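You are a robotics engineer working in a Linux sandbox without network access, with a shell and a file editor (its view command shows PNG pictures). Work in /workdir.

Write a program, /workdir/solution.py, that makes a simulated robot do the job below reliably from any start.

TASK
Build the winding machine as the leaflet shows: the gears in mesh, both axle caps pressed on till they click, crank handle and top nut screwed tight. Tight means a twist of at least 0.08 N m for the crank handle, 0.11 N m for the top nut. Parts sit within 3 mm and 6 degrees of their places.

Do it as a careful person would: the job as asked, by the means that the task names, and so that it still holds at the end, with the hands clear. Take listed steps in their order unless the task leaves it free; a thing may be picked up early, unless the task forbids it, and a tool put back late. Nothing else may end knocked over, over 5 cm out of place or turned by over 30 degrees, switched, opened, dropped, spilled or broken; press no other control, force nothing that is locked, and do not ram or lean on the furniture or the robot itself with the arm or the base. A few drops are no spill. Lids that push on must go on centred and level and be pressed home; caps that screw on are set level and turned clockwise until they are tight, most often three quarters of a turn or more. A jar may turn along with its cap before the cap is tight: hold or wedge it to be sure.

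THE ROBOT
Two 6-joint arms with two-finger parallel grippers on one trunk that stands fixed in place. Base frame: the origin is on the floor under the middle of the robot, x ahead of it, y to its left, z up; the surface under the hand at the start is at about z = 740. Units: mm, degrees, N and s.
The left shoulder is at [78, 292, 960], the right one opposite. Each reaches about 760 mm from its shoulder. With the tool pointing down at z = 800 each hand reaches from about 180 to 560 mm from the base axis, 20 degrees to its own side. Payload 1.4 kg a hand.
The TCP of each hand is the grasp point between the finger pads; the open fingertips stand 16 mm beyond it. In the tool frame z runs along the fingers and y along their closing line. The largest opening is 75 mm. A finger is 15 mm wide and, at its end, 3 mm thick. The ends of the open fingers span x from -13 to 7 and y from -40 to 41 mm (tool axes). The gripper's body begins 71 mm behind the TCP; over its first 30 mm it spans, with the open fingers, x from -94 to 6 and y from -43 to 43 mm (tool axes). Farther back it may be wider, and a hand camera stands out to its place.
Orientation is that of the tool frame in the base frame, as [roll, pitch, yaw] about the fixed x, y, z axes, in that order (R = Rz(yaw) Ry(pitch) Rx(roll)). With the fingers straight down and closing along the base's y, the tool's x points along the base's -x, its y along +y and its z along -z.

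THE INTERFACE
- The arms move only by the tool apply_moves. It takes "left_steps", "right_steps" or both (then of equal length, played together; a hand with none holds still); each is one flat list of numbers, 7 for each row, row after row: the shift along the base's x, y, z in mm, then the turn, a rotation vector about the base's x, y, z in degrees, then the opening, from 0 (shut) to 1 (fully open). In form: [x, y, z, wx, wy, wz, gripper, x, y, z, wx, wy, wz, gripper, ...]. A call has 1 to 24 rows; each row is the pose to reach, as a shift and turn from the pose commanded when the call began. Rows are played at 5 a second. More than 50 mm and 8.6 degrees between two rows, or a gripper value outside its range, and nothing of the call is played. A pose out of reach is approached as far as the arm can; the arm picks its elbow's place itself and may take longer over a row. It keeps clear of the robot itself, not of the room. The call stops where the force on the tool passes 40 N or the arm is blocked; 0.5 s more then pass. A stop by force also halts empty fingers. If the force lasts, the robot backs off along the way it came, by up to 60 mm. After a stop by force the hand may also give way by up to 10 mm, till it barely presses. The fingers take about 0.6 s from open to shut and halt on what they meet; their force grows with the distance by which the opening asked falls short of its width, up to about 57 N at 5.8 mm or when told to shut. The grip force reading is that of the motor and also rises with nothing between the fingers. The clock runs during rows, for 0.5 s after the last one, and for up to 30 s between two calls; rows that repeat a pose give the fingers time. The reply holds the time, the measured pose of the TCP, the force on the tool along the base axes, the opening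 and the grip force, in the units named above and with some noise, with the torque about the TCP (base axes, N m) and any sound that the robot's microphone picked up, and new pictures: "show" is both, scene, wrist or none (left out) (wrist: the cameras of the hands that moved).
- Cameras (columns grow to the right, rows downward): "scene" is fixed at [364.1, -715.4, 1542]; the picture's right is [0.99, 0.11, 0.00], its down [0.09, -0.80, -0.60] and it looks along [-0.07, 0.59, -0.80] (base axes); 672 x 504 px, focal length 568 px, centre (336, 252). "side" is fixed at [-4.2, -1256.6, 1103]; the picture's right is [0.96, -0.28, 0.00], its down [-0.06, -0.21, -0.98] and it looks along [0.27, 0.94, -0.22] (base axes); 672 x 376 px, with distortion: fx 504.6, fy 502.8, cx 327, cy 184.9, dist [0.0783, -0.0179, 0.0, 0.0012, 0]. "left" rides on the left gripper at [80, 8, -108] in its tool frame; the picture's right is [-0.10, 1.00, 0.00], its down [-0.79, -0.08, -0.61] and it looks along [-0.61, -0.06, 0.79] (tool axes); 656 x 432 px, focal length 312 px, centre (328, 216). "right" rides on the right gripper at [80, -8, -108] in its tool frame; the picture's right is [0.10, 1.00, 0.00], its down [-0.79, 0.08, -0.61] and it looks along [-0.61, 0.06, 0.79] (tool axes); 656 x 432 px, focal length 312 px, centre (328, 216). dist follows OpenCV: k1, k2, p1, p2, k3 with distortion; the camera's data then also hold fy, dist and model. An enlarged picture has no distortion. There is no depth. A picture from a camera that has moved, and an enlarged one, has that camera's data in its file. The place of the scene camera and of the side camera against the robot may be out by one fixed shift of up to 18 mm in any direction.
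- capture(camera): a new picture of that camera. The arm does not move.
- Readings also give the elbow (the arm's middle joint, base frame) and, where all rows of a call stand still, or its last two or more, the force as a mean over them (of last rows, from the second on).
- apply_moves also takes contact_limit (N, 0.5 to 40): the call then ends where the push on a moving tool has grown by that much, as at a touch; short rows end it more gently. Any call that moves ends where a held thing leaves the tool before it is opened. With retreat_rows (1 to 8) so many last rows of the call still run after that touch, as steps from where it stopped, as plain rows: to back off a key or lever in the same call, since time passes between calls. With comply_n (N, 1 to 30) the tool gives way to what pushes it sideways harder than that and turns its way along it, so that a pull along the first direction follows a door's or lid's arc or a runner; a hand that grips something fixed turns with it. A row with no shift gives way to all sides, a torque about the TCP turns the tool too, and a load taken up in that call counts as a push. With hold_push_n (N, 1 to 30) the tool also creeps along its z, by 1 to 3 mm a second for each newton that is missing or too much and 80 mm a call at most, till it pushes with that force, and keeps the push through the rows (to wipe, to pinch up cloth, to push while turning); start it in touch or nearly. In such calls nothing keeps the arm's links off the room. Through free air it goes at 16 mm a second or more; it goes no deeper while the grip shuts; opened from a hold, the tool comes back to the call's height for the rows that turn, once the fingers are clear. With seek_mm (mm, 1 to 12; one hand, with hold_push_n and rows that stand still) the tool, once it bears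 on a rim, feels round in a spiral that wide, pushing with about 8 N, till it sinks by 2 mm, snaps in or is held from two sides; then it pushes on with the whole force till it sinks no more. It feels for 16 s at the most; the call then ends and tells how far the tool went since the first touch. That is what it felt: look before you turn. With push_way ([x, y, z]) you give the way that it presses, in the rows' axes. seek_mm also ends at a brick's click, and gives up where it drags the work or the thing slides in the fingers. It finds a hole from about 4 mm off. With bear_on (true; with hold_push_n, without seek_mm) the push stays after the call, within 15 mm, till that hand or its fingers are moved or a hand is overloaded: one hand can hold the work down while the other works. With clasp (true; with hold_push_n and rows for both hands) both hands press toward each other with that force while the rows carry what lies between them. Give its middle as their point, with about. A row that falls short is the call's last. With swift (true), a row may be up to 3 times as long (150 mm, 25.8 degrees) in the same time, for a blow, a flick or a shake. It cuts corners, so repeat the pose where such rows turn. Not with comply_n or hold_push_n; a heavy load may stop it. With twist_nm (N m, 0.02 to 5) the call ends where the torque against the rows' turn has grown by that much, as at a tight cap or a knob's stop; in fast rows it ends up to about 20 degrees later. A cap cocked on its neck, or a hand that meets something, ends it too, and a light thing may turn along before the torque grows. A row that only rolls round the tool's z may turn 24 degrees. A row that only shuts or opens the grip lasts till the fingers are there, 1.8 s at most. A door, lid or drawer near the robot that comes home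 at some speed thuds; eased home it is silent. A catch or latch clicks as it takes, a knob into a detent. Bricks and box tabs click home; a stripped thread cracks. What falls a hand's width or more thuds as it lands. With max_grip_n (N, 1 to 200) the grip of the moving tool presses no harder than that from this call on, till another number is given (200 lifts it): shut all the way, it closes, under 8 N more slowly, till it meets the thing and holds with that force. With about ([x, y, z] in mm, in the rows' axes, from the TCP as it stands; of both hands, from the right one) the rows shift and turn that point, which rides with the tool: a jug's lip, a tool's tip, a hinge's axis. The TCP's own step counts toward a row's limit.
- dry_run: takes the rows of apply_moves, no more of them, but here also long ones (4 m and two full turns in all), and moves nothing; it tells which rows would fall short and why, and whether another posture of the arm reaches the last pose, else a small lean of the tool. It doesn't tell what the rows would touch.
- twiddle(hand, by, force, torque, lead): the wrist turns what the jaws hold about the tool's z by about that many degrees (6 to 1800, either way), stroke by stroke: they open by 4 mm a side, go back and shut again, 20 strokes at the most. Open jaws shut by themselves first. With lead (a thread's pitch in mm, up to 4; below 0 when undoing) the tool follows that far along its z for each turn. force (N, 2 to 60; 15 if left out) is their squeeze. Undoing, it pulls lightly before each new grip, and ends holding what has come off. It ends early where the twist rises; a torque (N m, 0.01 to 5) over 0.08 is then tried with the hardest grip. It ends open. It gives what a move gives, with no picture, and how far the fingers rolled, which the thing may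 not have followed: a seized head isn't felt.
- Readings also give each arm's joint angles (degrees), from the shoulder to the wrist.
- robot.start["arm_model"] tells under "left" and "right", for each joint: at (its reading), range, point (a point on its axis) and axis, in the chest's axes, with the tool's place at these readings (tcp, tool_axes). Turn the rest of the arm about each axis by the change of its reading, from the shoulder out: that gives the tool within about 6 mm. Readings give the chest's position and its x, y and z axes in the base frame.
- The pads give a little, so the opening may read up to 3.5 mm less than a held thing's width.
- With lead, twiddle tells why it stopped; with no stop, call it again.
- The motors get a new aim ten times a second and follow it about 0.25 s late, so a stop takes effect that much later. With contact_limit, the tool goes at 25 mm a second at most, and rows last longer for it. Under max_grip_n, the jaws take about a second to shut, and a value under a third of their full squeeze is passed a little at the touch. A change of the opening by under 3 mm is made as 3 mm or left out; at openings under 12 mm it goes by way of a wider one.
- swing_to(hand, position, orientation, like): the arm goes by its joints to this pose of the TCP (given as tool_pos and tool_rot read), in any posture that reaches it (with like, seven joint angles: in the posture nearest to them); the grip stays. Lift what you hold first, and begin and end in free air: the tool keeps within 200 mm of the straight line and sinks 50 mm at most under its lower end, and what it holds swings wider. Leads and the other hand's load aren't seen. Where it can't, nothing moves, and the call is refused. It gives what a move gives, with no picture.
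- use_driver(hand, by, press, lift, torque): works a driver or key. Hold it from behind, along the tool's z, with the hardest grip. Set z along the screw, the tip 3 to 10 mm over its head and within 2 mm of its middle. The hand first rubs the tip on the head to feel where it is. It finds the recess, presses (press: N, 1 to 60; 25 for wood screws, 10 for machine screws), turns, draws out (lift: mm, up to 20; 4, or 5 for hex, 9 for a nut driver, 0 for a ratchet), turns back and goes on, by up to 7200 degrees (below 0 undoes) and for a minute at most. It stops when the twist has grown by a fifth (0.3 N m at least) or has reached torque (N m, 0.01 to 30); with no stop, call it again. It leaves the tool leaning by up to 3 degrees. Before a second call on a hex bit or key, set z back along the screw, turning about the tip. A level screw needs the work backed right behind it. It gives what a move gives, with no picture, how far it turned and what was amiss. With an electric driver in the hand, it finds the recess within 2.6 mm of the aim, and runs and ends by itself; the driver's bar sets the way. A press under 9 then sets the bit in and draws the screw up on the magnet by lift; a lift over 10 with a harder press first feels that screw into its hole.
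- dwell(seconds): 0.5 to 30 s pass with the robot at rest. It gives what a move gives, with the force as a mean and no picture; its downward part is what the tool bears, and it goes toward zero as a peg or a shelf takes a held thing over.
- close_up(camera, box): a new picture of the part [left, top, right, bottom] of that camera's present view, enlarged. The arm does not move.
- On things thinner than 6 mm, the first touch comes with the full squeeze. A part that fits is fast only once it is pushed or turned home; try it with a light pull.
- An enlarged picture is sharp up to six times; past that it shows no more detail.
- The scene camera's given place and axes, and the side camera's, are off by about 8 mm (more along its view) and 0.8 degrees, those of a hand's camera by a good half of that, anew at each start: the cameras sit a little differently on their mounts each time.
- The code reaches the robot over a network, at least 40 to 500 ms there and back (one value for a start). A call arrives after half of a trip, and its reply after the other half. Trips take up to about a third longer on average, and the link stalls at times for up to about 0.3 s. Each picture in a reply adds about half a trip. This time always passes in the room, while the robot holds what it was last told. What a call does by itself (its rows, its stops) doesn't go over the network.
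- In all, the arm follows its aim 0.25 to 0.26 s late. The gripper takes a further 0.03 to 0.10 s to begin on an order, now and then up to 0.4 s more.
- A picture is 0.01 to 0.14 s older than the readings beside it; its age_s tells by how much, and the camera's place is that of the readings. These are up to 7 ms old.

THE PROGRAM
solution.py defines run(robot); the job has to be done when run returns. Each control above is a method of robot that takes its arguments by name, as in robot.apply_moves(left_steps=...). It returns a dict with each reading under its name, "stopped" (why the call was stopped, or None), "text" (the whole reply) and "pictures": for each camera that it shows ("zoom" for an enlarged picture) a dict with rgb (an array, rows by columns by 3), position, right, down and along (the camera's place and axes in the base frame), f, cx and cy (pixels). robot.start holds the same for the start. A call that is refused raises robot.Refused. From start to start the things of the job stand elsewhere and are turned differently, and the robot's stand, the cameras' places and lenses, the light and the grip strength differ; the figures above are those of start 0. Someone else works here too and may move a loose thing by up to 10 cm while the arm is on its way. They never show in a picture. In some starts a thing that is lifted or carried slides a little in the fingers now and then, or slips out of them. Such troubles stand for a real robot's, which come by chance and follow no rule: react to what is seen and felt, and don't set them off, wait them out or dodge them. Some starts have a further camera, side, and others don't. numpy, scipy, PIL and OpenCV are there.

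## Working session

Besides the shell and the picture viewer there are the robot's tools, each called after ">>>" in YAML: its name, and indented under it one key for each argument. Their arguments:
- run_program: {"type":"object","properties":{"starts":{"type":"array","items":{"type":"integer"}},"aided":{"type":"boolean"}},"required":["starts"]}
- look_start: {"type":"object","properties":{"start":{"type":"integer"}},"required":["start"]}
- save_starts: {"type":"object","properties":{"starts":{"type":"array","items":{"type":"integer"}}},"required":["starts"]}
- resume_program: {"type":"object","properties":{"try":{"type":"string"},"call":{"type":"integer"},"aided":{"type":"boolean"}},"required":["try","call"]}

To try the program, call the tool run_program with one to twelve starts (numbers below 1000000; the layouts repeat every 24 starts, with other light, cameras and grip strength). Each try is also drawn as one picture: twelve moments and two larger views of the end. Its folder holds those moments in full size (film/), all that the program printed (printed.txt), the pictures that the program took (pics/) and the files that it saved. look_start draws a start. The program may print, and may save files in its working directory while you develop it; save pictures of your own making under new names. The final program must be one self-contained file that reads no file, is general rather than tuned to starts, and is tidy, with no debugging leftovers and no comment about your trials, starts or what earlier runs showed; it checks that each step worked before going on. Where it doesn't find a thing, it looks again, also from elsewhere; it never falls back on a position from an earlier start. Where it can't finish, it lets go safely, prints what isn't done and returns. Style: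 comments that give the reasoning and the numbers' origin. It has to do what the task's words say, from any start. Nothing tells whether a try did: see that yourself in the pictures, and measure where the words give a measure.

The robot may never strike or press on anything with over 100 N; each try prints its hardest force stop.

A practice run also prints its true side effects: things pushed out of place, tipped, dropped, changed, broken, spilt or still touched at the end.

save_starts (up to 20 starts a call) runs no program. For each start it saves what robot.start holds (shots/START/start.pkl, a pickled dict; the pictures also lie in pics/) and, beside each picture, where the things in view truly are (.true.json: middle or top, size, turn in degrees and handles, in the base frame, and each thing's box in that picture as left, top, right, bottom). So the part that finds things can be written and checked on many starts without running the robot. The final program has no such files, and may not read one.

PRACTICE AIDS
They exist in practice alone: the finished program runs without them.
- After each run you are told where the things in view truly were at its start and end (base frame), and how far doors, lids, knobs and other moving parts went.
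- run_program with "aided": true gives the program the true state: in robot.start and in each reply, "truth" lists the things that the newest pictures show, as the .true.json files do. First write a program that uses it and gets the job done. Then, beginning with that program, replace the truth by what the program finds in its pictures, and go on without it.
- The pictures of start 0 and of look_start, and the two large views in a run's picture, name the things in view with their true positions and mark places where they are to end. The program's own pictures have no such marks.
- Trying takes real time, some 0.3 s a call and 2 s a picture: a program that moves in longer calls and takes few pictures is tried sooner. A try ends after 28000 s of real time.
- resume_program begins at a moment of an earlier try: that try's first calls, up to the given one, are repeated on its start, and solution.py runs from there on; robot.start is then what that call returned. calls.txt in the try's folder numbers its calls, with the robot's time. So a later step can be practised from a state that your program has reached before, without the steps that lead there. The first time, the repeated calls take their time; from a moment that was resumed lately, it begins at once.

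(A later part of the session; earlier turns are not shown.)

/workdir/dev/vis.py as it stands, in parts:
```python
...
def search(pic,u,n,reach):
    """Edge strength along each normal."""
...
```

>>> run_program:
  starts: [144,146,148,149,151,152,154,157,158,162,163,165]

```text
start 144: the program ran to its end; ended at 1997 s after 1032 calls; force stops 0; side effects: none; picture: runs/063_start144/film.png
truly, at the start (base frame, mm): machine base middle [383.0, -14.0, 816.0], turned 141.0 degrees; large gear middle [473.0, -303.0, 757.0], turned -100.0 degrees; idler gear middle [271.0, -224.0, 756.0], turned -34.0 degrees; spindle gear middle [280.0, -297.0, 780.0], turned 169.0 degrees; yarn plate middle [513.0, 318.0, 754.0], turned -14.0 degrees; winding core middle [282.0, 250.0, 776.0], turned -97.0 degrees; yarn guide middle [432.0, 359.0, 801.0], turned 4.0 degrees; axle cap middle [273.0, -424.0, 750.0], turned 75.0 degrees; axle cap middle [503.0, -392.0, 753.0], turned -118.0 degrees; crank handle middle [378.0, -450.0, 753.0], turned -178.0 degrees; top nut middle [497.0, 206.0, 754.0], turned -161.0 degrees; machine parts board middle [377.0, 295.0, 751.0], turned -86.0 degrees; gear board middle [403.0, -327.0, 749.0], turned -100.0 degrees; machine leaflet middle [687.0, -78.0, 873.0], turned -89.0 degrees
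truly, at the end (base frame, mm): machine base middle [385.0, -4.0, 816.0], turned 136.0 degrees; large gear middle [331.0, 48.0, 775.0], turned -51.0 degrees; idler gear middle [387.0, -7.0, 775.0], turned 2.0 degrees; spindle gear middle [418.0, -37.0, 798.0], turned 123.0 degrees; yarn plate middle [418.0, -37.0, 812.0], turned -55.0 degrees; winding core middle [418.0, -37.0, 850.0], turned -145.0 degrees; yarn guide middle [471.0, -88.0, 801.0], turned -44.0 degrees; axle cap middle [387.0, -7.0, 794.0], turned -118.0 degrees; axle cap middle [331.0, 48.0, 794.0], turned -88.0 degrees; crank handle middle [355.0, 18.0, 796.0], turned -178.0 degrees; top nut middle [418.0, -36.0, 890.0], turned 155.0 degrees; machine parts board middle [377.0, 295.0, 751.0], turned -86.0 degrees; gear board middle [403.0, -327.0, 749.0], turned -100.0 degrees
truly, parts that move: light switch rocker turns from -7 (shut) to 7 (open) degrees: 7 at the start, 7 to 7 on the way, 7 at the end
The winding machine is built.

start 146: the program ran to its end; ended at 1923 s after 1155 calls; force stops 0; side effects: none; picture: runs/063_start146/film.png
truly, at the start (base frame, mm): machine base middle [497.0, -49.0, 816.0], turned -70.0 degrees; large gear middle [616.0, -447.0, 757.0], turned 8.0 degrees; idler gear middle [345.0, -453.0, 756.0], turned -36.0 degrees; spindle gear middle [496.0, -259.0, 780.0], turned -12.0 degrees; yarn plate middle [517.0, 214.0, 754.0], turned 28.0 degrees; winding core middle [321.0, 201.0, 774.0], turned 137.0 degrees; yarn guide middle [510.0, 368.0, 801.0], turned 9.0 degrees; axle cap middle [377.0, -366.0, 753.0], turned 149.0 degrees; axle cap middle [361.0, -261.0, 753.0], turned 67.0 degrees; crank handle middle [602.0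, -317.0, 755.0], turned 171.0 degrees; top nut middle [600.0, 365.0, 752.0], turned -90.0 degrees; machine parts board middle [460.0, 300.0, 751.0], turned -81.0 degrees; gear board middle [478.0, -345.0, 749.0], turned -93.0 degrees
truly, at the end (base frame, mm): machine base middle [485.0, -53.0, 816.0], turned -76.0 degrees; large gear middle [503.0, -125.0, 775.0], turned 63.0 degrees; idler gear middle [484.0, -49.0, 775.0], turned -154.0 degrees; spindle gear middle [473.0, -8.0, 798.0], turned 78.0 degrees; yarn plate middle [473.0, -8.0, 812.0], turned 79.0 degrees; winding core middle [473.0, -8.0, 850.0], turned 169.0 degrees; yarn guide middle [455.0, 63.0, 801.0], turned -76.0 degrees; axle cap middle [503.0, -125.0, 794.0], turned 101.0 degrees; axle cap middle [484.0, -49.0, 794.0], turned 11.0 degrees; crank handle middle [521.0, -92.0, 796.0], turned -75.0 degrees; top nut middle [473.0, -8.0, 890.0], turned -145.0 degrees; gear board middle [478.0, -345.0, 749.0], turned -93.0 degrees; machine parts board middle [460.0, 300.0, 751.0], turned -81.0 degrees
truly, parts that move: light switch rocker turns from -7 (shut) to 7 (open) degrees: 7 at the start, 7 to 7 on the way, 7 at the end
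At the crank handle: the crank handle does not go on.
The winding machine is built.

start 148: the program ran to its end; ended at 1937 s after 1126 calls; force stops 0; side effects: none; picture: runs/063_start148/film.png
truly, at the start (base frame, mm): machine base middle [430.0, -60.0, 816.0], turned 10.0 degrees; large gear middle [518.0, -289.0, 757.0], turned 89.0 degrees; idler gear middle [306.0, -352.0, 754.0], turned 164.0 degrees; spindle gear middle [630.0, -257.0, 777.0], turned -86.0 degrees; yarn plate middle [321.0, 386.0, 754.0], turned 76.0 degrees; winding core middle [535.0, 286.0, 776.0], turned -112.0 degrees; yarn guide middle [502.0, 378.0, 801.0], turned 9.0 degrees; axle cap middle [605.0, -387.0, 753.0], turned 118.0 degrees; axle cap middle [366.0, -413.0, 753.0], turned -14.0 degrees; crank handle middle [363.0, -300.0, 755.0], turned -109.0 degrees; top nut middle [314.0, 225.0, 751.0], turned 22.0 degrees; gear board middle [466.0, -335.0, 749.0], turned -90.0 degrees; machine parts board middle [453.0, 309.0, 751.0], turned -81.0 degrees
truly, at the end (base frame, mm): machine base middle [429.0, -59.0, 816.0], turned 11.0 degrees; large gear middle [503.0, -44.0, 775.0], turned -164.0 degrees; idler gear middle [426.0, -59.0, 775.0], turned -14.0 degrees; spindle gear middle [384.0, -68.0, 798.0], turned -117.0 degrees; yarn plate middle [384.0, -68.0, 812.0], turned -115.0 degrees; winding core middle [384.0, -68.0, 850.0], turned 65.0 degrees; yarn guide middle [312.0, -81.0, 801.0], turned 11.0 degrees; axle cap middle [503.0, -45.0, 794.0], turned -169.0 degrees; axle cap middle [426.0, -59.0, 794.0], turned 36.0 degrees; crank handle middle [466.0, -55.0, 796.0], turned -29.0 degrees; top nut middle [384.0, -67.0, 890.0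], turned 119.0 degrees; gear board middle [466.0, -335.0, 749.0], turned -90.0 degrees; machine parts board middle [453.0, 309.0, 751.0], turned -81.0 degrees
truly, parts that move: light switch rocker turns from -7 (shut) to 7 (open) degrees: 7 at the start, 7 to 7 on the way, 7 at the end
At the spindle gear: the spindle gear is not where it was.
At the yarn plate: the left arm was stopped in row 10 (left hand): the held thing left the tool.
The winding machine is built.

start 149: the program ran to its end; ended at 1669 s after 1010 calls; force stops 0; side effects: none; picture: runs/063_start149/film.png
truly, at the start (base frame, mm): machine base middle [357.0, 108.0, 816.0], turned -7.0 degrees; large gear middle [444.0, -193.0, 757.0], turned 100.0 degrees; idler gear middle [221.0, -275.0, 755.0], turned 142.0 degrees; spindle gear middle [244.0, -121.0, 780.0], turned 23.0 degrees; yarn plate middle [224.0, 411.0, 752.0], turned -17.0 degrees; winding core middle [417.0, 358.0, 776.0], turned 25.0 degrees; yarn guide middle [441.0, 458.0, 801.0], turned 1.0 degrees; axle cap middle [292.0, -282.0, 753.0], turned -166.0 degrees; axle cap middle [405.0, -284.0, 753.0], turned -74.0 degrees; crank handle middle [258.0, -192.0, 755.0], turned 138.0 degrees; top nut middle [299.0, 291.0, 754.0], turned 114.0 degrees; machine parts board middle [382.0, 396.0, 751.0], turned -89.0 degrees; gear board middle [376.0, -207.0, 749.0], turned -94.0 degrees; machine leaflet middle [636.0, 70.0, 873.0], turned -90.0 degrees
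truly, at the end (base frame, mm): machine base middle [356.0, 109.0, 816.0], turned -5.0 degrees; large gear middle [431.0, 102.0, 775.0], turned -93.0 degrees; idler gear middle [353.0, 109.0, 775.0], turned 89.0 degrees; spindle gear middle [310.0, 113.0, 798.0], turned -23.0 degrees; yarn plate middle [310.0, 113.0, 812.0], turned -21.0 degrees; winding core middle [310.0, 113.0, 850.0], turned -111.0 degrees; yarn guide middle [237.0, 119.0, 801.0], turned 174.0 degrees; axle cap middle [431.0, 102.0, 794.0], turned 175.0 degrees; axle cap middle [353.0, 109.0, 794.0], turned -60.0 degrees; crank handle middle [428.0, 64.0, 796.0], turned -125.0 degrees; top nut middle [311.0, 113.0, 890.0], turned 138.0 degrees; machine parts board middle [382.0, 397.0, 751.0], turned -89.0 degrees; gear board middle [376.0, -207.0, 749.0], turned -94.0 degrees
truly, parts that move: light switch rocker turns from -7 (shut) to 7 (open) degrees: 7 at the start, 7 to 7 on the way, 7 at the end
The winding machine is built.

start 151: the program ran to its end; ended at 1757 s after 949 calls; force stops 0; side effects: none; picture: runs/063_start151/film.png
truly, at the start (base frame, mm): machine base middle [436.0, -110.0, 816.0], turned -99.0 degrees; large gear middle [532.0, -392.0, 757.0], turned 73.0 degrees; idler gear middle [306.0, -503.0, 756.0], turned -33.0 degrees; spindle gear middle [335.0, -386.0, 780.0], turned -49.0 degrees; yarn plate middle [599.0, 233.0, 754.0], turned 72.0 degrees; winding core middle [303.0, 141.0, 773.0], turned -83.0 degrees; yarn guide middle [520.0, 236.0, 801.0], turned 0.0 degrees; axle cap middle [388.0, -456.0, 753.0], turned 167.0 degrees; axle cap middle [493.0, -553.0, 750.0], turned -26.0 degrees; crank handle middle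 [386.0, -304.0, 749.0], turned 73.0 degrees; top nut middle [453.0, 293.0, 752.0], turned 31.0 degrees; gear board middle [452.0, -434.0, 749.0], turned -91.0 degrees; machine parts board middle [460.0, 176.0, 751.0], turned -90.0 degrees
truly, at the end (base frame, mm): machine base middle [435.0, -111.0, 816.0], turned -99.0 degrees; large gear middle [424.0, -185.0, 775.0], turned 112.0 degrees; idler gear middle [436.0, -107.0, 775.0], turned 134.0 degrees; spindle gear middle [442.0, -65.0, 798.0], turned 119.0 degrees; yarn plate middle [442.0, -65.0, 812.0], turned 121.0 degrees; winding core middle [442.0, -65.0, 850.0], turned -59.0 degrees; yarn guide middle [453.0, 8.0, 801.0], turned 81.0 degrees; axle cap middle [435.0, -107.0, 794.0], turned 159.0 degrees; axle cap middle [423.0, -185.0, 794.0], turned 20.0 degrees; crank handle middle [410.0, -149.0, 796.0], turned -6.0 degrees; top nut middle [442.0, -65.0, 890.0], turned -63.0 degrees; gear board middle [452.0, -434.0, 749.0], turned -91.0 degrees; machine parts board middle [460.0, 176.0, 751.0], turned -90.0 degrees
The winding machine is built.

start 152: the program ran to its end; ended at 1989 s after 1021 calls; force stops 0; side effects: none; picture: runs/063_start152/film.png
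truly, at the start (base frame, mm): machine base middle [395.0, -118.0, 816.0], turned -9.0 degrees; large gear middle [476.0, -304.0, 757.0], turned -35.0 degrees; idler gear middle [338.0, -274.0, 757.0], turned -14.0 degrees; spindle gear middle [467.0, -486.0, 778.0], turned -57.0 degrees; yarn plate middle [374.0, 187.0, 754.0], turned -106.0 degrees; winding core middle [573.0, 281.0, 770.0], turned 117.0 degrees; yarn guide middle [441.0, 285.0, 801.0], turned 10.0 degrees; axle cap middle [271.0, -336.0, 750.0], turned 118.0 degrees; axle cap middle [567.0, -427.0, 750.0], turned -132.0 degrees; crank handle middle [241.0, -409.0, 749.0], turned -180.0 degrees; top nut middle [260.0, 196.0, 754.0], turned 105.0 degrees; gear board middle [419.0, -362.0, 749.0], turned -89.0 degrees; machine parts board middle [392.0, 215.0, 751.0], turned -80.0 degrees; machine leaflet middle [678.0, -62.0, 873.0], turned -91.0 degrees
truly, at the end (base frame, mm): machine base middle [401.0, -133.0, 816.0], turned -15.0 degrees; large gear middle [473.0, -153.0, 775.0], turned 171.0 degrees; idler gear middle [398.0, -132.0, 775.0], turned -109.0 degrees; spindle gear middle [356.0, -121.0, 798.0], turned 40.0 degrees; yarn plate middle [356.0, -121.0, 812.0], turned -138.0 degrees; winding core middle [356.0, -121.0, 850.0], turned 132.0 degrees; yarn guide middle [285.0, -101.0, 801.0], turned -15.0 degrees; axle cap middle [398.0, -132.0, 794.0], turned 54.0 degrees; axle cap middle [473.0, -153.0, 794.0], turned -135.0 degrees; crank handle middle [436.0, -146.0, 796.0], turned 154.0 degrees; top nut middle [357.0, -121.0, 890.0], turned 79.0 degrees; gear board middle [419.0, -362.0, 749.0], turned -89.0 degrees; machine parts board middle [392.0, 215.0, 751.0], turned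 -80.0 degrees
truly, parts that move: light switch rocker turns from -7 (shut) to 7 (open) degrees: 7 at the start, 7 to 7 on the way, 7 at the end
The winding machine is built.

start 154: the program ran to its end; ended at 2375 s after 1206 calls; force stops 0; side effects: none; picture: runs/063_start154/film.png
truly, at the start (base frame, mm): machine base middle [523.0, -115.0, 816.0], turned -178.0 degrees; large gear middle [577.0, -271.0, 757.0], turned 91.0 degrees; idler gear middle [423.0, -453.0, 756.0], turned -78.0 degrees; spindle gear middle [455.0, -293.0, 780.0], turned -153.0 degrees; yarn plate middle [717.0, 207.0, 754.0], turned -165.0 degrees; winding core middle [533.0, 343.0, 776.0], turned -126.0 degrees; yarn guide middle [644.0, 294.0, 801.0], turned -2.0 degrees; axle cap middle [432.0, -351.0, 753.0], turned 162.0 degrees; axle cap middle [496.0, -504.0, 750.0], turned 28.0 degrees; crank handle middle [678.0, -468.0, 755.0], turned -70.0 degrees; top nut middle [488.0, 120.0, 752.0], turned -1.0 degrees; machine parts board middle [582.0, 236.0, 751.0], turned -92.0 degrees; gear board middle [566.0, -385.0, 749.0], turned -90.0 degrees
truly, at the end (base frame, mm): machine base middle [519.0, -117.0, 816.0], turned -179.0 degrees; large gear middle [471.0, 160.0, 757.0], turned 38.0 degrees; idler gear middle [522.0, -117.0, 775.0], turned -70.0 degrees; spindle gear middle [565.0, -117.0, 798.0], turned -163.0 degrees; yarn plate middle [565.0, -117.0, 812.0], turned -164.0 degrees; winding core middle [565.0, -117.0, 850.0], turned -163.0 degrees; yarn guide middle [644.0, 294.0, 801.0], turned -2.0 degrees; axle cap middle [522.0, -117.0, 794.0], turned 134.0 degrees; axle cap middle [377.0, 225.0, 747.0], turned 34.0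 degrees; crank handle middle [449.0, 21.0, 750.0], turned -69.0 degrees; top nut middle [565.0, -117.0, 890.0], turned -48.0 degrees; gear board middle [566.0, -385.0, 749.0], turned -90.0 degrees; machine parts board middle [582.0, 236.0, 751.0], turned -92.0 degrees
truly, parts that move: light switch rocker turns from -7 (shut) to 7 (open) degrees: 7 at the start, 7 to 7 on the way, 7 at the end
At the crank handle: the right arm was stopped in row 7 (right hand): the held thing left the tool.
At the crank handle: the crank handle does not take its thread.
At the crank handle: the turn of the large gear is not to be seen.
At the crank handle: the turn of the large gear is not to be seen.
At the crank handle: the turn of the large gear is not to be seen.
At the crank handle: the turn of the large gear is not to be seen.
At the crank handle: the turn of the large gear is not to be seen.
At the crank handle: the turn of the large gear is not to be seen.
At the crank handle: the turn of the large gear is not to be seen.
At the crank handle: the turn of the large gear is not to be seen.
Giving up, since the crank handle could not be fitted. Not done: crank handle, yarn guide.

start 157: the program ran to its end; ended at 2056 s after 987 calls; force stops 0; side effects: none; picture: runs/063_start157/film.png
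truly, at the start (base frame, mm): machine base middle [384.0, -54.0, 816.0], turned -1.0 degrees; large gear middle [478.0, -255.0, 757.0], turned 177.0 degrees; idler gear middle [275.0, -346.0, 757.0], turned -11.0 degrees; spindle gear middle [266.0, -227.0, 780.0], turned -68.0 degrees; yarn plate middle [366.0, 186.0, 754.0], turned -43.0 degrees; winding core middle [575.0, 349.0, 770.0], turned -83.0 degrees; yarn guide middle [462.0, 314.0, 801.0], turned -2.0 degrees; axle cap middle [396.0, -436.0, 750.0], turned 167.0 degrees; axle cap middle [440.0, -366.0, 753.0], turned -93.0 degrees; crank handle middle [555.0, -417.0, 749.0], turned 165.0 degrees; top nut middle [267.0, 229.0, 754.0], turned 136.0 degrees; machine parts board middle [400.0, 256.0, 751.0], turned -92.0 degrees; gear board middle [395.0, -318.0, 749.0], turned -94.0 degrees; machine leaflet middle [659.0, -14.0, 873.0], turned -89.0 degrees
truly, at the end (base frame, mm): machine base middle [381.0, -60.0, 816.0], turned -5.0 degrees; large gear middle [455.0, -67.0, 775.0], turned 167.0 degrees; idler gear middle [377.0, -60.0, 775.0], turned -91.0 degrees; spindle gear middle [334.0, -56.0, 798.0], turned -23.0 degrees; yarn plate middle [334.0, -56.0, 812.0], turned -21.0 degrees; winding core middle [334.0, -56.0, 850.0], turned -21.0 degrees; yarn guide middle [261.0, -49.0, 801.0], turned 174.0 degrees; axle cap middle [377.0, -60.0, 794.0], turned -88.0 degrees; axle cap middle [455.0, -67.0, 794.0], turned -94.0 degrees; crank handle middle [418.0, -58.0, 796.0], turned 23.0 degrees; top nut middle [335.0, -56.0, 890.0], turned 171.0 degrees; gear board middle [395.0, -318.0, 749.0], turned -94.0 degrees; machine parts board middle [400.0, 256.0, 751.0], turned -92.0 degrees
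At the winding core: the winding core is not where it was.
The winding machine is built.

start 158: the program ran to its end; ended at 1800 s after 1006 calls; force stops 0; side effects: none; picture: runs/063_start158/film.png
truly, at the start (base frame, mm): machine base middle [451.0, 16.0, 816.0], turned -30.0 degrees; large gear middle [615.0, -287.0, 757.0], turned -90.0 degrees; idler gear middle [323.0, -345.0, 755.0], turned 164.0 degrees; spindle gear middle [306.0, -175.0, 774.0], turned -62.0 degrees; yarn plate middle [583.0, 358.0, 753.0], turned 89.0 degrees; winding core middle [370.0, 330.0, 776.0], turned 89.0 degrees; yarn guide middle [493.0, 369.0, 801.0], turned -9.0 degrees; axle cap middle [393.0, -325.0, 753.0], turned 177.0 degrees; axle cap middle [395.0, -394.0, 753.0], turned -166.0 degrees; crank handle middle [625.0, -389.0, 750.0], turned 176.0 degrees; top nut middle [388.0, 422.0, 754.0], turned -84.0 degrees; machine parts board middle [425.0, 320.0, 751.0], turned -99.0 degrees; gear board middle [476.0, -287.0, 749.0], turned -90.0 degrees; machine leaflet middle [737.0, 22.0, 873.0], turned -92.0 degrees
truly, at the end (base frame, mm): machine base middle [442.0, 16.0, 816.0], turned -32.0 degrees; large gear middle [505.0, -24.0, 775.0], turned 173.0 degrees; idler gear middle [439.0, 19.0, 775.0], turned -35.0 degrees; spindle gear middle [403.0, 41.0, 798.0], turned 140.0 degrees; yarn plate middle [403.0, 41.0, 812.0], turned -128.0 degrees; winding core middle [403.0, 41.0, 850.0], turned -128.0 degrees; yarn guide middle [341.0, 81.0, 801.0], turned -31.0 degrees; axle cap middle [439.0, 18.0, 794.0], turned 174.0 degrees; axle cap middle [505.0, -24.0, 794.0], turned -125.0 degrees; crank handle middle [467.0, -19.0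, 796.0], turned 70.0 degrees; top nut middle [403.0, 41.0, 890.0], turned -108.0 degrees; machine parts board middle [425.0, 320.0, 751.0], turned -99.0 degrees; gear board middle [476.0, -287.0, 749.0], turned -90.0 degrees
The winding machine is built.

start 162: the program ran to its end; ended at 1832 s after 998 calls; force stops 0; side effects: none; picture: runs/063_start162/film.png
truly, at the start (base frame, mm): machine base middle [368.0, 36.0, 816.0], turned -105.0 degrees; large gear middle [514.0, -283.0, 757.0], turned -96.0 degrees; idler gear middle [402.0, -251.0, 757.0], turned -87.0 degrees; spindle gear middle [274.0, -383.0, 780.0], turned 74.0 degrees; yarn plate middle [500.0, 322.0, 754.0], turned -85.0 degrees; winding core middle [408.0, 302.0, 776.0], turned -168.0 degrees; yarn guide middle [456.0, 417.0, 801.0], turned 8.0 degrees; axle cap middle [288.0, -246.0, 753.0], turned -7.0 degrees; axle cap middle [576.0, -381.0, 747.0], turned 116.0 degrees; crank handle middle [251.0, -223.0, 752.0], turned 131.0 degrees; top nut middle [393.0, 414.0, 754.0], turned -27.0 degrees; machine parts board middle [405.0, 349.0, 751.0], turned -82.0 degrees; gear board middle [407.0, -290.0, 749.0], turned -90.0 degrees
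truly, at the end (base frame, mm): machine base middle [370.0, 36.0, 816.0], turned -102.0 degrees; large gear middle [355.0, -37.0, 775.0], turned -148.0 degrees; idler gear middle [371.0, 40.0, 775.0], turned -147.0 degrees; spindle gear middle [379.0, 81.0, 798.0], turned -143.0 degrees; yarn plate middle [379.0, 81.0, 812.0], turned -51.0 degrees; winding core middle [379.0, 81.0, 850.0], turned -141.0 degrees; yarn guide middle [395.0, 154.0, 801.0], turned -103.0 degrees; axle cap middle [355.0, -37.0, 794.0], turned 77.0 degrees; axle cap middle [371.0, 40.0, 794.0], turned -176.0 degrees; crank handle middle [322.0, -57.0, 796.0], turned -150.0 degrees; top nut middle [379.0, 81.0, 890.0], turned -38.0 degrees; machine parts board middle [405.0, 349.0, 751.0], turned -82.0 degrees; gear board middle [407.0, -290.0, 749.0], turned -90.0 degrees
The winding machine is built.

start 163: the program ran to its end; ended at 1988 s after 1086 calls; force stops 0; side effects: none; picture: runs/063_start163/film.png
truly, at the start (base frame, mm): machine base middle [405.0, -27.0, 816.0], turned -178.0 degrees; large gear middle [456.0, -330.0, 757.0], turned 124.0 degrees; idler gear middle [301.0, -288.0, 757.0], turned -94.0 degrees; spindle gear middle [295.0, -357.0, 780.0], turned 7.0 degrees; yarn plate middle [391.0, 116.0, 754.0], turned -92.0 degrees; winding core middle [256.0, 117.0, 775.0], turned -2.0 degrees; yarn guide middle [456.0, 258.0, 801.0], turned 4.0 degrees; axle cap middle [574.0, -372.0, 747.0], turned -114.0 degrees; axle cap middle [333.0, -475.0, 753.0], turned 70.0 degrees; crank handle middle [224.0, -461.0, 749.0], turned -140.0 degrees; top nut middle [263.0, 235.0, 754.0], turned 22.0 degrees; machine parts board middle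 [400.0, 194.0, 751.0], turned -86.0 degrees; gear board middle [408.0, -384.0, 749.0], turned -88.0 degrees; machine leaflet middle [683.0, -110.0, 873.0], turned -89.0 degrees
truly, at the end (base frame, mm): machine base middle [400.0, -21.0, 816.0], turned 177.0 degrees; large gear middle [326.0, -18.0, 775.0], turned -2.0 degrees; idler gear middle [404.0, -22.0, 775.0], turned -85.0 degrees; spindle gear middle [447.0, -23.0, 798.0], turned 156.0 degrees; yarn plate middle [447.0, -23.0, 812.0], turned -112.0 degrees; winding core middle [447.0, -23.0, 850.0], turned -112.0 degrees; yarn guide middle [520.0, -27.0, 801.0], turned -2.0 degrees; axle cap middle [404.0, -21.0, 794.0], turned -116.0 degrees; axle cap middle [326.0, -18.0, 794.0], turned 79.0 degrees; crank handle middle [364.0, -19.0, 796.0], turned 125.0 degrees; top nut middle [446.0, -23.0, 890.0], turned -11.0 degrees; gear board middle [408.0, -384.0, 749.0], turned -88.0 degrees; machine parts board middle [400.0, 194.0, 751.0], turned -86.0 degrees
The winding machine is built.

start 165: the program ran to its end; ended at 1993 s after 1106 calls; force stops 0; side effects: none; picture: runs/063_start165/film.png
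truly, at the start (base frame, mm): machine base middle [416.0, 3.0, 816.0], turned 63.0 degrees; large gear middle [459.0, -277.0, 757.0], turned -96.0 degrees; idler gear middle [278.0, -218.0, 757.0], turned -65.0 degrees; spindle gear middle [266.0, -334.0, 780.0], turned 130.0 degrees; yarn plate middle [475.0, 251.0, 754.0], turned 68.0 degrees; winding core middle [322.0, 200.0, 774.0], turned -13.0 degrees; yarn guide middle [473.0, 363.0, 801.0], turned -9.0 degrees; axle cap middle [422.0, -359.0, 753.0], turned 164.0 degrees; axle cap middle [568.0, -344.0, 747.0], turned 103.0 degrees; crank handle middle [361.0, -218.0, 755.0], turned 41.0 degrees; top nut middle [559.0, 327.0, 751.0], turned -155.0 degrees; gear board middle [390.0, -304.0, 749.0], turned -96.0 degrees; machine parts board middle [404.0, 314.0, 751.0], turned -99.0 degrees; machine leaflet middle [682.0, 34.0, 873.0], turned -90.0 degrees
truly, at the end (base frame, mm): machine base middle [384.0, 41.0, 816.0], turned 56.0 degrees; large gear middle [426.0, 103.0, 775.0], turned -107.0 degrees; idler gear middle [382.0, 38.0, 775.0], turned -129.0 degrees; spindle gear middle [358.0, 3.0, 798.0], turned 173.0 degrees; yarn plate middle [358.0, 3.0, 812.0], turned 85.0 degrees; winding core middle [358.0, 3.0, 850.0], turned -5.0 degrees; yarn guide middle [317.0, -58.0, 801.0], turned -124.0 degrees; axle cap middle [426.0, 103.0, 794.0], turned 162.0 degrees; axle cap middle [382.0, 38.0, 794.0], turned 120.0 degrees; crank handle middle [414.0, 67.0, 796.0], turned 144.0 degrees; top nut middle [358.0, 3.0, 890.0], turned 178.0 degrees; gear board middle [390.0, -304.0, 749.0], turned -96.0 degrees; machine parts board middle [404.0, 314.0, 751.0], turned -99.0 degrees
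At the crank handle: the crank handle does not go on.
The winding machine is built.
```

```bash
cd /workdir; cmp solution.py dev/final_063.py && echo same; ls runs/063_start154 runs/063_start154/film; cat runs/063_start154/printed.txt; wc -l runs/063_start154/calls.txt; ls runs/063_start154/pics | wc -l; ls src; wc -l src/*
```

```text
same
runs/063_start154:
calls.txt
film
film.png
pics
printed.txt
solution.py

runs/063_start154/film:
00_0s.png
01_67s.png
02_125s.png
03_237s.png
04_368s.png
05_568s.png
06_824s.png
07_1017s.png
08_1258s.png
09_1632s.png
10_2009s.png
11_2375s.png
At the crank handle: the right arm was stopped in row 7 (right hand): the held thing left the tool.
At the crank handle: the crank handle does not take its thread.
At the crank handle: the turn of the large gear is not to be seen.
At the crank handle: the turn of the large gear is not to be seen.
At the crank handle: the turn of the large gear is not to be seen.
At the crank handle: the turn of the large gear is not to be seen.
At the crank handle: the turn of the large gear is not to be seen.
At the crank handle: the turn of the large gear is not to be seen.
At the crank handle: the turn of the large gear is not to be seen.
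At the crank handle: the turn of the large gear is not to be seen.
Giving up, since the crank handle could not be fitted. Not done: crank handle, yarn guide.
1206 runs/063_start154/calls.txt
904
__pycache__
a_math.py
b_shape.py
c_world.py
d_arm.py
e_parts.py
f_plan.py
g_sight.py
h_hands.py
i_find.py
j_carry.py
k_job.py
l_run.py
      0 src/__pycache__
    186 src/a_math.py
    289 src/b_shape.py
    106 src/c_world.py
    302 src/d_arm.py
     72 src/e_parts.py
    251 src/f_plan.py
    118 src/g_sight.py
    310 src/h_hands.py
    346 src/i_find.py
    267 src/j_carry.py
    343 src/k_job.py
    168 src/l_run.py
   2758 totalwc: src/__pycache__: Is a directory
```

View /workdir/runs/063_start154/film.png

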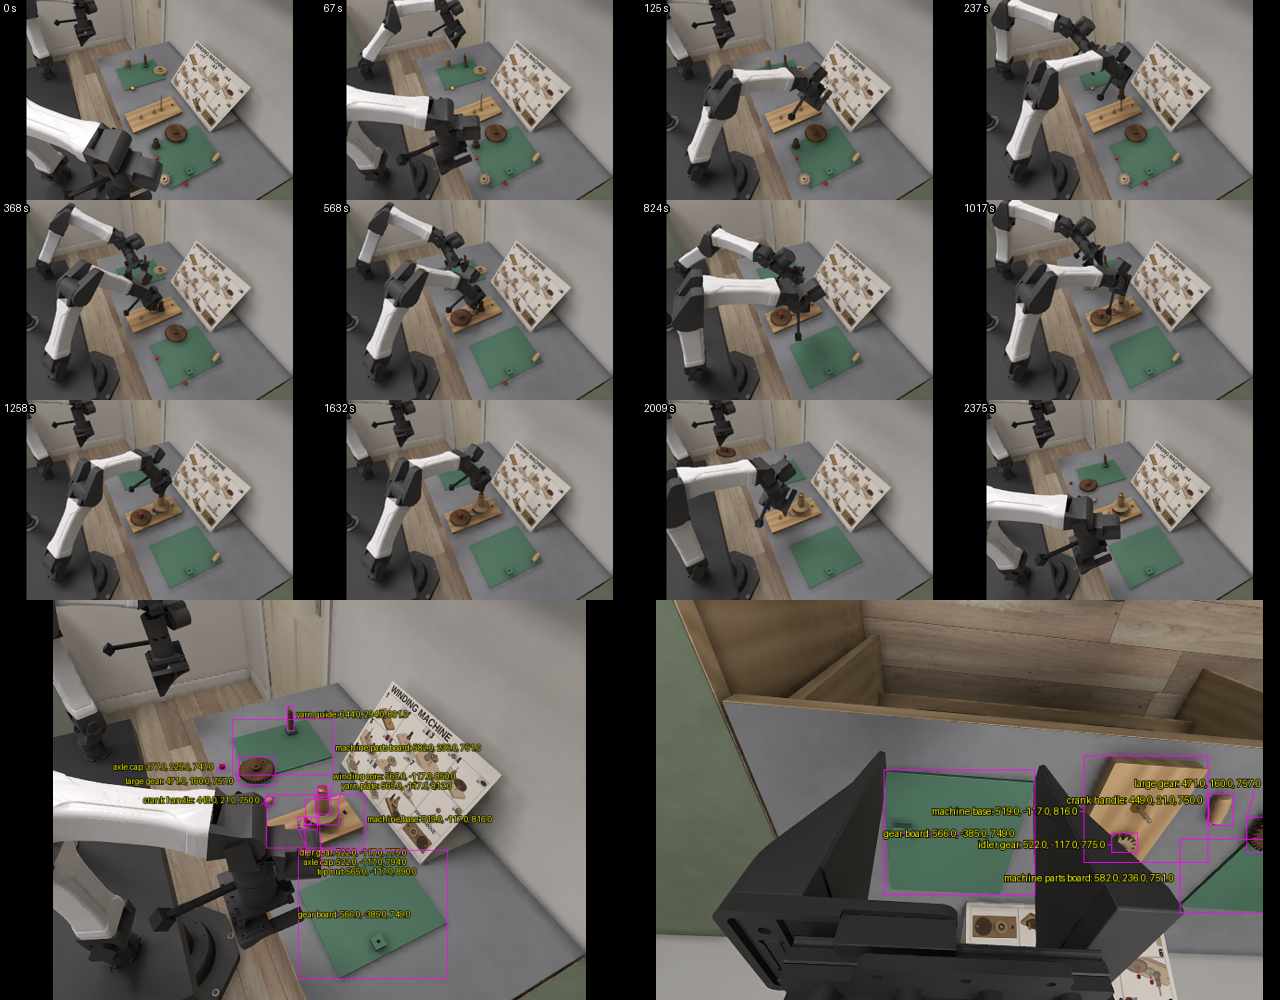

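```bash
cd /workdir; awk '{print}' runs/063_start154/calls.txt | sed -n '1,3p' | cut -c1-250; python3 - <<'E'
import re
L=open('/workdir/runs/063_start154/calls.txt').read().split('\n')
for l in L:
    m=re.search(r'([\d.]+) ?s',l)
    if m and 1840<float(m.group(1))<2030: print(l[:190])
E
```

```text
1 0.9 s swing_to
2 1.9 s apply_moves
3 2.2 s close_up
945 1840.8 s apply_moves
946 1841.1 s close_up
947 1841.8 s close_up
948 1842.8 s close_up
949 1845.1 s apply_moves
950 1846.5 s apply_moves
951 1847.9 s apply_moves
952 1849.3 s apply_moves
953 1850.7 s apply_moves
954 1852.2 s apply_moves
955 1854.8 s apply_moves
956 1857.0 s apply_moves
957 1859.2 s apply_moves
958 1859.5 s close_up
959 1860.3 s close_up
960 1861.5 s close_up
961 1864.7 s apply_moves
962 1865.0 s close_up
963 1865.8 s close_up
964 1866.9 s close_up
965 1869.2 s apply_moves
966 1870.6 s apply_moves
967 1872.0 s apply_moves
968 1873.5 s apply_moves
969 1874.9 s apply_moves
970 1876.3 s apply_moves
971 1878.5 s apply_moves
972 1878.8 s close_up
973 1879.6 s close_up
974 1880.8 s close_up
975 1884.1 s apply_moves
976 1886.6 s apply_moves
977 1889.0 s apply_moves
978 1891.0 s apply_moves
979 1893.6 s apply_moves
980 1895.4 s apply_moves
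981 1895.7 s close_up
982 1896.5 s close_up
983 1897.5 s close_up
984 1900.7 s apply_moves
985 1901.0 s close_up
986 1901.7 s close_up
987 1902.8 s close_up
988 1905.2 s apply_moves
989 1906.6 s apply_moves
990 1908.0 s apply_moves
991 1909.4 s apply_moves
992 1910.8 s apply_moves
993 1912.2 s apply_moves
994 1914.8 s apply_moves
995 1915.1 s close_up
996 1916.0 s close_up
997 1917.2 s close_up
998 1920.6 s apply_moves
999 1923.1 s apply_moves
1000 1925.1 s apply_moves
1001 1927.7 s apply_moves
1002 1929.5 s apply_moves
1003 1929.8 s close_up
1004 1930.5 s close_up
1005 1931.5 s close_up
1006 1935.0 s apply_moves
1007 1935.3 s close_up
1008 1936.1 s close_up
1009 1937.0 s close_up
1010 1939.4 s apply_moves
1011 1940.8 s apply_moves
1012 1942.2 s apply_moves
1013 1943.6 s apply_moves
1014 1945.0 s apply_moves
1015 1946.4 s apply_moves
1016 1948.6 s apply_moves
1017 1948.9 s close_up
1018 1949.8 s close_up
1019 1951.0 s close_up
1020 1954.1 s apply_moves
1021 1956.5 s apply_moves
1022 1958.5 s apply_moves
1023 1961.2 s apply_moves
1024 1963.0 s apply_moves
1025 1963.3 s close_up
1026 1964.1 s close_up
1027 1965.1 s close_up
1028 1967.5 s apply_moves
1029 1968.9 s apply_moves
1030 1970.3 s apply_moves
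1031 1971.7 s apply_moves
1032 1973.1 s apply_moves
1033 1974.5 s apply_moves
1034 1976.7 s apply_moves
1035 1977.0 s close_up
1036 1977.8 s close_up
1037 1979.0 s close_up
1038 1982.5 s apply_moves
1039 1984.9 s apply_moves
1040 1986.9 s apply_moves
1041 1989.6 s apply_moves
1042 1990.6 s swing_to
1043 1991.6 s swing_to
1044 1992.8 s apply_moves
1045 1995.6 s apply_moves
1046 1998.3 s apply_moves
1047 1998.6 s close_up
1048 2004.6 s apply_moves
1049 2005.8 s apply_moves
1050 2008.9 s apply_moves
1051 2009.2 s close_up
1052 2010.0 s close_up
1053 2016.1 s apply_moves
```

```bash
cd /workdir; sed -n 130,343p src/k_job.py
```

```text
        self.leave(arm, seat, 50)

    # -- caps

    def hover(self, arm, seat, height):
        arm.line(raised(self.fitted(arm, seat()), height), about=PAD)
        self.check(arm, seat(), False)

    def snap(self, arm, point):
        """Presses ever harder, short of the robot's 40 N stop, until a click is heard."""
        q = arm.q
        with contextlib.suppress(Stopped):
            for newtons in (10, 18, 24, 31):
                if not arm.clicked:
                    arm.push(q, point, newtons)
                    print('push', newtons, arm.reply[arm.hand + '_force'], arm.clicked)
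        arm.sync(q)

    def put_cap(self, arm, seat):
        part = arm.held
        arm.clicked = self.other(arm).clicked = False
        self.bring(arm, seat, 35)
        self.hover(arm, seat, 18)
        self.ease(arm, seat, 8.5)
        arm.dip(self.offset(part, seat())[2] + 1, part.local[:3, 3])
        arm.grip(0)
        # A leaning hand would need its weak wrist for the push.
        if not arm.clicked and angle(arm.pose[:3, 2], -UP) < 28:
            self.snap(arm, part.local[:3, 3])
        self.leave(arm, seat, 35)

    def press_cap(self, part, seat):
        """A cap that has not clicked in the fingers is pressed home with their shut tips."""
        tip, scene, found = np.array([1.0, 0, 15]), self.scene(part), []
        top = apply(part.pose, [0, 0, 13.6])
        Ts = np.array([tool(top, yaw, lean) @ pose(-tip) for yaw in YAWS for lean in (0, 12, 24)])
        for arm in self.arms.values():
            found.append((*Options(scene, arm, Ts, 0, (-3, 35), np.tile([0, 1, 3], 36)).best(), arm))
        _, T, arm = min(found, key=lambda f: f[0])
        if T is None:
            raise Trouble(f"no hand has room to press the {part.name}")
        T = inv(part.pose) @ T
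        self.park(self.other(arm))
        self.go(arm, raised(part.pose @ T, 35))
        self.see_base(arm, part.mid)
        arm.grip(0)
        arm.line(arm.dipped(part.pose @ T, -4, tip), 7, tip)
        arm.trim(part.pose @ T, tip, 0.7)
        arm.dip(gap6(arm.pose, part.pose @ T, tip)[2] + 1.5, tip)
        self.snap(arm, tip)
        arm.rise(35)
        arm.grip(45)
        self.height(arm, part, seat, 0, 8)

    def fasten_cap(self, part, seat):
        if not any(arm.clicked for arm in self.arms.values()):
            self.press_cap(part, seat)
        if any(arm.clicked for arm in self.arms.values()) and self.offset(part, seat())[2] < HOME:
            self.fast.add(part)

    # -- threads

    def lifts(self, arm):
        """A light pull: tells whether the held part comes up with it. A free hand rises by over half of the
        7 mm asked, a caught one by up to a third; in between, a second pull decides."""
        low = arm.pose[2, 3]
        for caught, free in ((1.8, 5), (6, 6)):
            arm.line(raised(arm.pose, 7), 3, free=False)
            print('rose', arm.pose[2, 3] - low)
            if arm.pose[2, 3] - low > free:
                return True
            if arm.pose[2, 3] - low < caught:
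                break
        arm.line(raised(arm.pose, low - arm.pose[2, 3]), 3, free=False)
        return False

    def start_thread(self, arm, seat, height):
        """Sets the held part on its thread and turns it until a light pull no longer lifts it."""
        part = arm.held
        for _ in range(4):
            self.hover(arm, seat, height + 9)
            self.ease(arm, seat, height)
            start = raised(self.fitted(arm, seat()), self.offset(part, seat())[2] - 3)
            arm.turn(seat(), inv(seat()) @ start, 0, -40, free=False, relax=False)
            if not self.lifts(arm):
                self.check(arm, seat())
                self.leave(arm, seat, 35)
                return
            arm.rise(10)
            arm.turn(seat(), inv(seat()) @ arm.pose, 0, 40)
        raise Trouble(f"the {part.name} does not take its thread")

    def put_nut(self, arm, seat):
        self.bring(arm, seat, 40)
        self.start_thread(arm, seat, 10.5)

    def see_gear(self, gear):
        """The gears may have turned since they were put on."""
        past = [self.things[name] for name in ("yarn plate", "winding core")] * (gear.shape is LARGE)
        for arm in sorted(self.arms.values(), key=lambda a: -gear.mid[1] * SIDE[a.hand]):
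            self.park(self.other(arm))
            if self.view(arm, gear.mid, 260, -30 * SIDE[arm.hand], 0, past):
                self.see(arm, self.base, SHOVED)
                gear.loosen(spread(0, (0, 0, gear.shape.period / 3)))
                pic = self.zoom(arm, apply(gear.pose, gear.shape.corners))
                if self.measure(arm, pic, gear) and (gear.shape is not LARGE or self.find_insert(arm, pic, gear)):
                    return
        raise Trouble(f"the turn of the {gear.name} is not to be seen")

    def put_handle(self, arm, seat):
        self.bring(arm, seat, 40)
        self.start_thread(arm, seat, 8)

    def surround(self, part):
        """Puts an open hand at the start of the best clockwise stroke that has room; gives arm, grasp and degrees."""
        part.local = pose(part.local[:3, 3])
        scene, grip, best = self.scene(part), GRIPS[part.shape][0], (0,)
        for lean in (0, 15, -15, 25, 35, -30):
            for arm in self.arms.values():
                options = grasp_options(scene, arm, part.shape, part.pose, grip, lean, (-6, 5, 35))
                for i, n in ((i, n) for i in range(36) for n in range(4, 17, 2)):
                    worth = n * (1 - abs(lean) / 70)
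                    if worth > best[0]:
                        worth /= 1 + options.worst(i, range(-n, 1)) / 12
                    if worth > best[0]:
                        best = worth, arm, inv(part.pose) @ options.Ts[i], 10 * n
        if not best[0]:
            raise Trouble(f"no hand has room to turn the {part.name}")
        _, arm, G, span = best
        print('stroke', arm.hand, span, angle(G[:3, 2], -UP))
        self.park(self.other(arm))
        arm.grip(grip[1] + OPEN + 6)
        self.go(arm, raised(part.pose @ G, 35))
        self.see_base(arm, part.mid)
        self.see(arm, part, 9 * TURNED)
        arm.line(raised(part.pose @ G, 12), about=PAD)
        self.see(arm, part, TURNED)
        arm.line(part.pose @ G, 5, PAD)
        return arm, G, span

    def tighten_nut(self, part, seat):
        """The nut runs 6.5 turns of 1 mm. Once it is home the pads slip on it, and squeezing with 35 N they
        slip at about 0.27 N m, over twice what is asked. So it is tight when further strokes don't lower it."""
        arm, G, span = self.surround(part)
        heights, back = [], int(np.ceil(400 / span))
        while self.turned[part] < 12 * 360:
            part.loosen(spread((0, 0, 0.8), 0))
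            self.base.loosen(spread((0.5, 0.5, 0), (0, 0, 0.3)))
            self.see(arm, part, TURNED)
            heights.append(self.offset(part, seat())[2])
            print('turned', self.turned[part], f'{heights[-1]:.2f}', arm.reply[arm.hand + '_wrist_torque'])
            if (self.turned[part] > 7.5 * 360 and heights[-1] < HOME and len(heights) > back
                    and heights[-1 - back] - heights[-1] < 0.5):
                self.fast.add(part)
                break
            axis = pose(part.pose[:3, 3], self.base.pose[:3, :3])
            arm.grip(0, 35)
            # The robot may stop the stroke where the pads slip.
            with contextlib.suppress(Stopped):
                arm.turn(axis, G, 0, -span, free=False)
            self.turned[part] += span
            arm.grip(arm.gap + OPEN + 2)
            arm.turn(axis, G, twist(inv(axis) @ arm.pose @ inv(G)), 0)
        arm.rise(35)

    def wind(self, arm, part, G, span):
        """One stroke on the handle; tells whether it was a whole one. The gear turns freely, so all the twist
        on the handle comes back as a sideways pull on the hand, with the crank as its lever. The wrist's bend
        shows that twist, less the 0.03 N m or more that its friction takes. The handle is tight at a shown
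        0.1 N m, after 50 degrees at over 0.06 N m (the pads slip), when the hand is dragged by 20 mm (2.7 N),
        or when the base slides, which takes over 3 N."""
        axle, axis = self.on_base(LARGE_X, DECK), pose(part.pose[:3, 3], self.base.pose[:3, :3])
        before, end, peak, loaded, halted = axle()[:3, 3], 0, 0.0, 0, False
        arm.grip(0, 40)
        while end < span and not halted:
            # Near the thread's end the steps are short and the base is watched, so that it can't slide far.
            careful = peak > 0.035 or self.tight_strokes
            step = min(10 if careful else 20, span - end)
            try:
                arm.turn(axis, G, -end, -end - step, free=False, relax=False)
            except Stopped:
                halted = True
            end, self.turned[part] = end + step, self.turned[part] + step
            pads = apply(arm.pose, PAD)
            torque = np.cross(arm.pull(axis @ spin(-end) @ G, PAD), pads - axle()[:3, 3])[2] / 1000
            peak, loaded = max(peak, torque), loaded + step * (torque > 0.06)
            drag = (pads - axis[:3, 3]) * [1, 1, 0]
            far = np.linalg.norm(drag)
            seen = not (careful or torque > 0.045) or self.look(arm, self.base, SHOVED, self.base_around(pads))
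            slid = np.linalg.norm(axle()[:3, 3] - before) > 7 or (not seen and far > 12)
            print('wind', self.turned[part], f'{torque:.3f} {far:.1f} {slid}', arm.reply[arm.hand + '_wrist_torque'][2])
            if torque > 0.1 or loaded >= 50 or slid or far > 20:
                halted = True
                self.tight_strokes += self.turned[part] > 3.5 * 360 and peak > 0.045
        arm.send([arm.command(arm.q)])
        arm.grip(arm.gap + OPEN + 2)
        part.local = inv(self.base.pose) @ pose(drag) @ axis
        return not halted

    def tighten_handle(self, part, _seat):
        """The handle runs four turns, and then two strokes have to find it tight; one has to do where the base
        has slid 30 of the 50 mm that it may. Where the gear has been taken along, the stroke is planned anew."""
        while self.turned[part] < 9 * 360 and part not in self.fast:
            arm, G, span = self.surround(part)
            planned = part.mid
            while self.turned[part] < 9 * 360:
                part.loosen(spread(1, 0))
                self.see(arm, part, TURNED)
                if not self.wind(arm, part, G, span) or np.linalg.norm((part.mid - planned)[:2]) > 5:
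                    break
                arm.turn(part.pose, G, -span, 0)
            if self.tight_strokes >= (2 if np.linalg.norm(self.base.mid - self.origin) < 30 else 1):
                self.fast.add(part)
            arm.rise(45)
```

```bash
cd /workdir; cat src/l_run.py
```

```text
from k_job import *

# ---------------------------------------------------------------- the whole job, and what to do when a step fails


class Job(Steps):
    def __init__(self, robot):
        super().__init__(robot)
        self.fast, self.turned, self.tight_strokes, self.origin = set(), collections.Counter(), 0, None
        # What may end a step and is worth another attempt; a degenerate fit makes the filter's algebra fail.
        self.mishaps = Trouble, robot.Refused, np.linalg.LinAlgError
        spindle, idler, large = (self.things[name + " gear"] for name in ("spindle", "idler", "large"))
        screwing = dict(window=(0, -2, -4))
        # In the leaflet's order: part, seat, how it is put there, and how it is made fast.
        self.steps = [
            ("spindle gear", Seat(self.on_base(TALL_X, WASHER), (5, 40, 80, 145)), self.put_spindle, None),
            ("idler gear", self.meshing(IDLER, IDLER_X, spindle), self.put_gear, None),
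            ("large gear", self.meshing(LARGE, LARGE_X, idler), self.put_gear, None),
            ("first cap", Seat(self.on_base(IDLER_X, DECK + 24.5), (0, 15, 35)), self.put_cap, self.fasten_cap),
            ("second cap", Seat(self.on_base(LARGE_X, DECK + 24.5), (0, 15, 35)), self.put_cap, self.fasten_cap),
            ("yarn plate", Seat(self.on_spindle(40.3), (6, 40, 105), quarters, carrier=spindle), self.put_plate, None),
            ("winding core", Seat(self.on_spindle(56.3), (0, 40, 88), window=(-5, -2, 0, 2, 5), carrier=spindle),
             self.put_core, None),
            ("top nut", Seat(self.on_base(TALL_X, DECK + 118), (5, 20, 40), **screwing),
             self.put_nut, self.tighten_nut),
            ("crank handle", Seat(lambda: pose(apply(large.pose, [CRANK, 0, 2]), self.base.pose[:3, :3]), (4, 20, 40),
                                  carrier=large, **screwing), self.put_handle, self.tighten_handle),
            ("yarn guide", Seat(self.on_base(SOCKET_X, DECK - 15), (7, 20, 35),
                                lambda yaw: np.where(yaw % 180, np.inf, 0)), self.put_guide, None)]

    def holder(self):
        return next((arm for arm in self.arms.values() if arm.held), None)

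    def lift_off(self, arm, seat):
        """A held part that is fast or jammed on its axle is left there, a loose one lifted off."""
        try:
            if self.engaged(arm.held) <= 0 or self.lifts(arm):
                return self.lift(arm, self.engaged(arm.held) + 30)
        except Stopped:
            if self.engaged(arm.held) <= 0:
                raise
        self.leave(arm, seat, self.engaged(arm.held) + 30)

    def free_hands(self, seat):
        """Gets both hands out of whatever they touch."""
        for arm in self.arms.values():
            part, arm.watching = arm.held, False
            arm.sync()
            if part and part.parent is not arm:
                arm.held = None
            elif part and arm.gap < 8:
                part.hand_to(None, spread(0, 0))
                arm.held, part.known = None, False
        for arm in sorted(self.arms.values(), key=lambda a: a.held is not None):
            if arm.held:
                self.lift_off(arm, seat)
                continue
            arm.grip(min(max(arm.gap, 30) + OPEN, 75))
            if arm.pose[2, 2] > -0.5:
                arm.line(backed(arm.pose, 12), 6, free=False)
            self.lift(arm, np.clip(ABOVE_ALL - arm.pose[2, 3], 10, 80))

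    def recover(self, part, seat, regrip):
        self.free_hands(seat)
        holder = self.holder()
        if holder and not any(self.look(holder, part, doubt) for doubt in (SLID, 9 * SLID)):
            regrip = True
        arm = self.other(holder) if holder else self.arms["left" if self.base.mid[1] > 0 else "right"]
        self.find_slab(arm, self.base, *self.base.pose[:2, 3])
        if holder:
            self.park(arm)
            if regrip:
                self.set_down(holder, seat)
                self.calibrate(holder)
        elif part.parent is self.base or not part.known:
            last = part.pose
            if not self.at_seat(arm, part, seat):
                part.put(last, spread(1, 1))
                part.known = False
                self.fast.discard(part)

    def at_seat(self, arm, part, seat):
        """Looks whether a part that has left the hand is on its axle; the handle, anywhere round the large gear."""
        gear, point = self.things["large gear"], apply(seat(), [0, 0, max(seat.rises) / 2])
        past = [t for t in self.things.values() if t.parent is self.base and t is not part]
        for eye in arm, self.other(arm):
            self.park(self.other(eye))
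            if not self.view(eye, point, 300, -40 * SIDE[eye.hand], 25, past) or not self.look(eye, self.base, SHOVED):
                continue
            if part.shape is HANDLE:
                places = [gear.pose @ spin(yaw) @ pose([CRANK, 0, 4]) for yaw in range(0, 360, 6)]
            else:
                places = [raised(seat(), z) for z in range(0, max(seat.rises) - 10, 4)]
            pic, score = self.pick(eye, part, places, spread(1.5, (1.5, 1.5, max(part.shape.period / 3, 1))))
            if score > 0.52 and self.measure(eye, pic, part):
                if part.shape is HANDLE:
                    gear.local = gear.local @ spin(heading(self.offset(part, gear.pose)))
                self.height(eye, part, seat, heading((inv(seat()) @ part.pose)[:3, 0]), self.offset(part, seat())[2])
                return True
        return False

    def prepare(self):
        for _ in range(3):
            try:
                self.survey()
                self.origin = self.base.mid
                return
            except self.mishaps as trouble:
                print(f"While looking round: {trouble}.")
                self.free_hands(None)
        raise Trouble("the table could not be surveyed")

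    def build(self, name, seat, put, fasten):
        part, self.carrier, self.last_grasp = self.things[name], seat.carrier, None
        for arm in self.arms.values():
            arm.failed = []

        def placed():
            return part.parent is self.base and (fasten or self.offset(part, seat())[2] < HOME)

        for attempt in range(10):
            try:
                self.wary = attempt > 0
                if attempt:
                    self.recover(part, seat, attempt % 2 == 0)
                if seat.carrier and not placed() and not self.holder():
                    self.see_gear(seat.carrier)
                if not placed():
                    put(self.holder() or self.obtain(part, seat), seat)
                if fasten and part not in self.fast:
                    fasten(part, seat)
                if placed() and (not fasten or part in self.fast):
                    return
                print(f"The {name} is not home yet.")
            except self.mishaps as trouble:
                print(f"At the {name}: {trouble}.")
            if self.last_grasp:
                self.last_grasp[0].failed.append(self.last_grasp[1])
                self.last_grasp = None
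        raise Trouble(f"the {name} could not be fitted")

    def retire(self, seat):
        """Leaves both hands empty and clear. With a seat, the step there was broken off."""
        if seat:
            with contextlib.suppress(*self.mishaps):
                self.free_hands(seat)
        for arm in self.arms.values():
            for _ in range(3):
                with contextlib.suppress(*self.mishaps):
                    if arm.held:
                        self.set_down(arm, seat)
                    self.park(arm)
                    break


def run(robot):
    job = Job(robot)
    left = list(job.steps)
    try:
        job.prepare()
        while left:
            job.build(*left[0])
            left.pop(0)
    except job.mishaps as trouble:
        print(f"Giving up, since {trouble}. Not done: {', '.join(step[0] for step in left)}.")
    job.retire(left[0][1] if left else None)
    if not left:
        print("The winding machine is built.")
```

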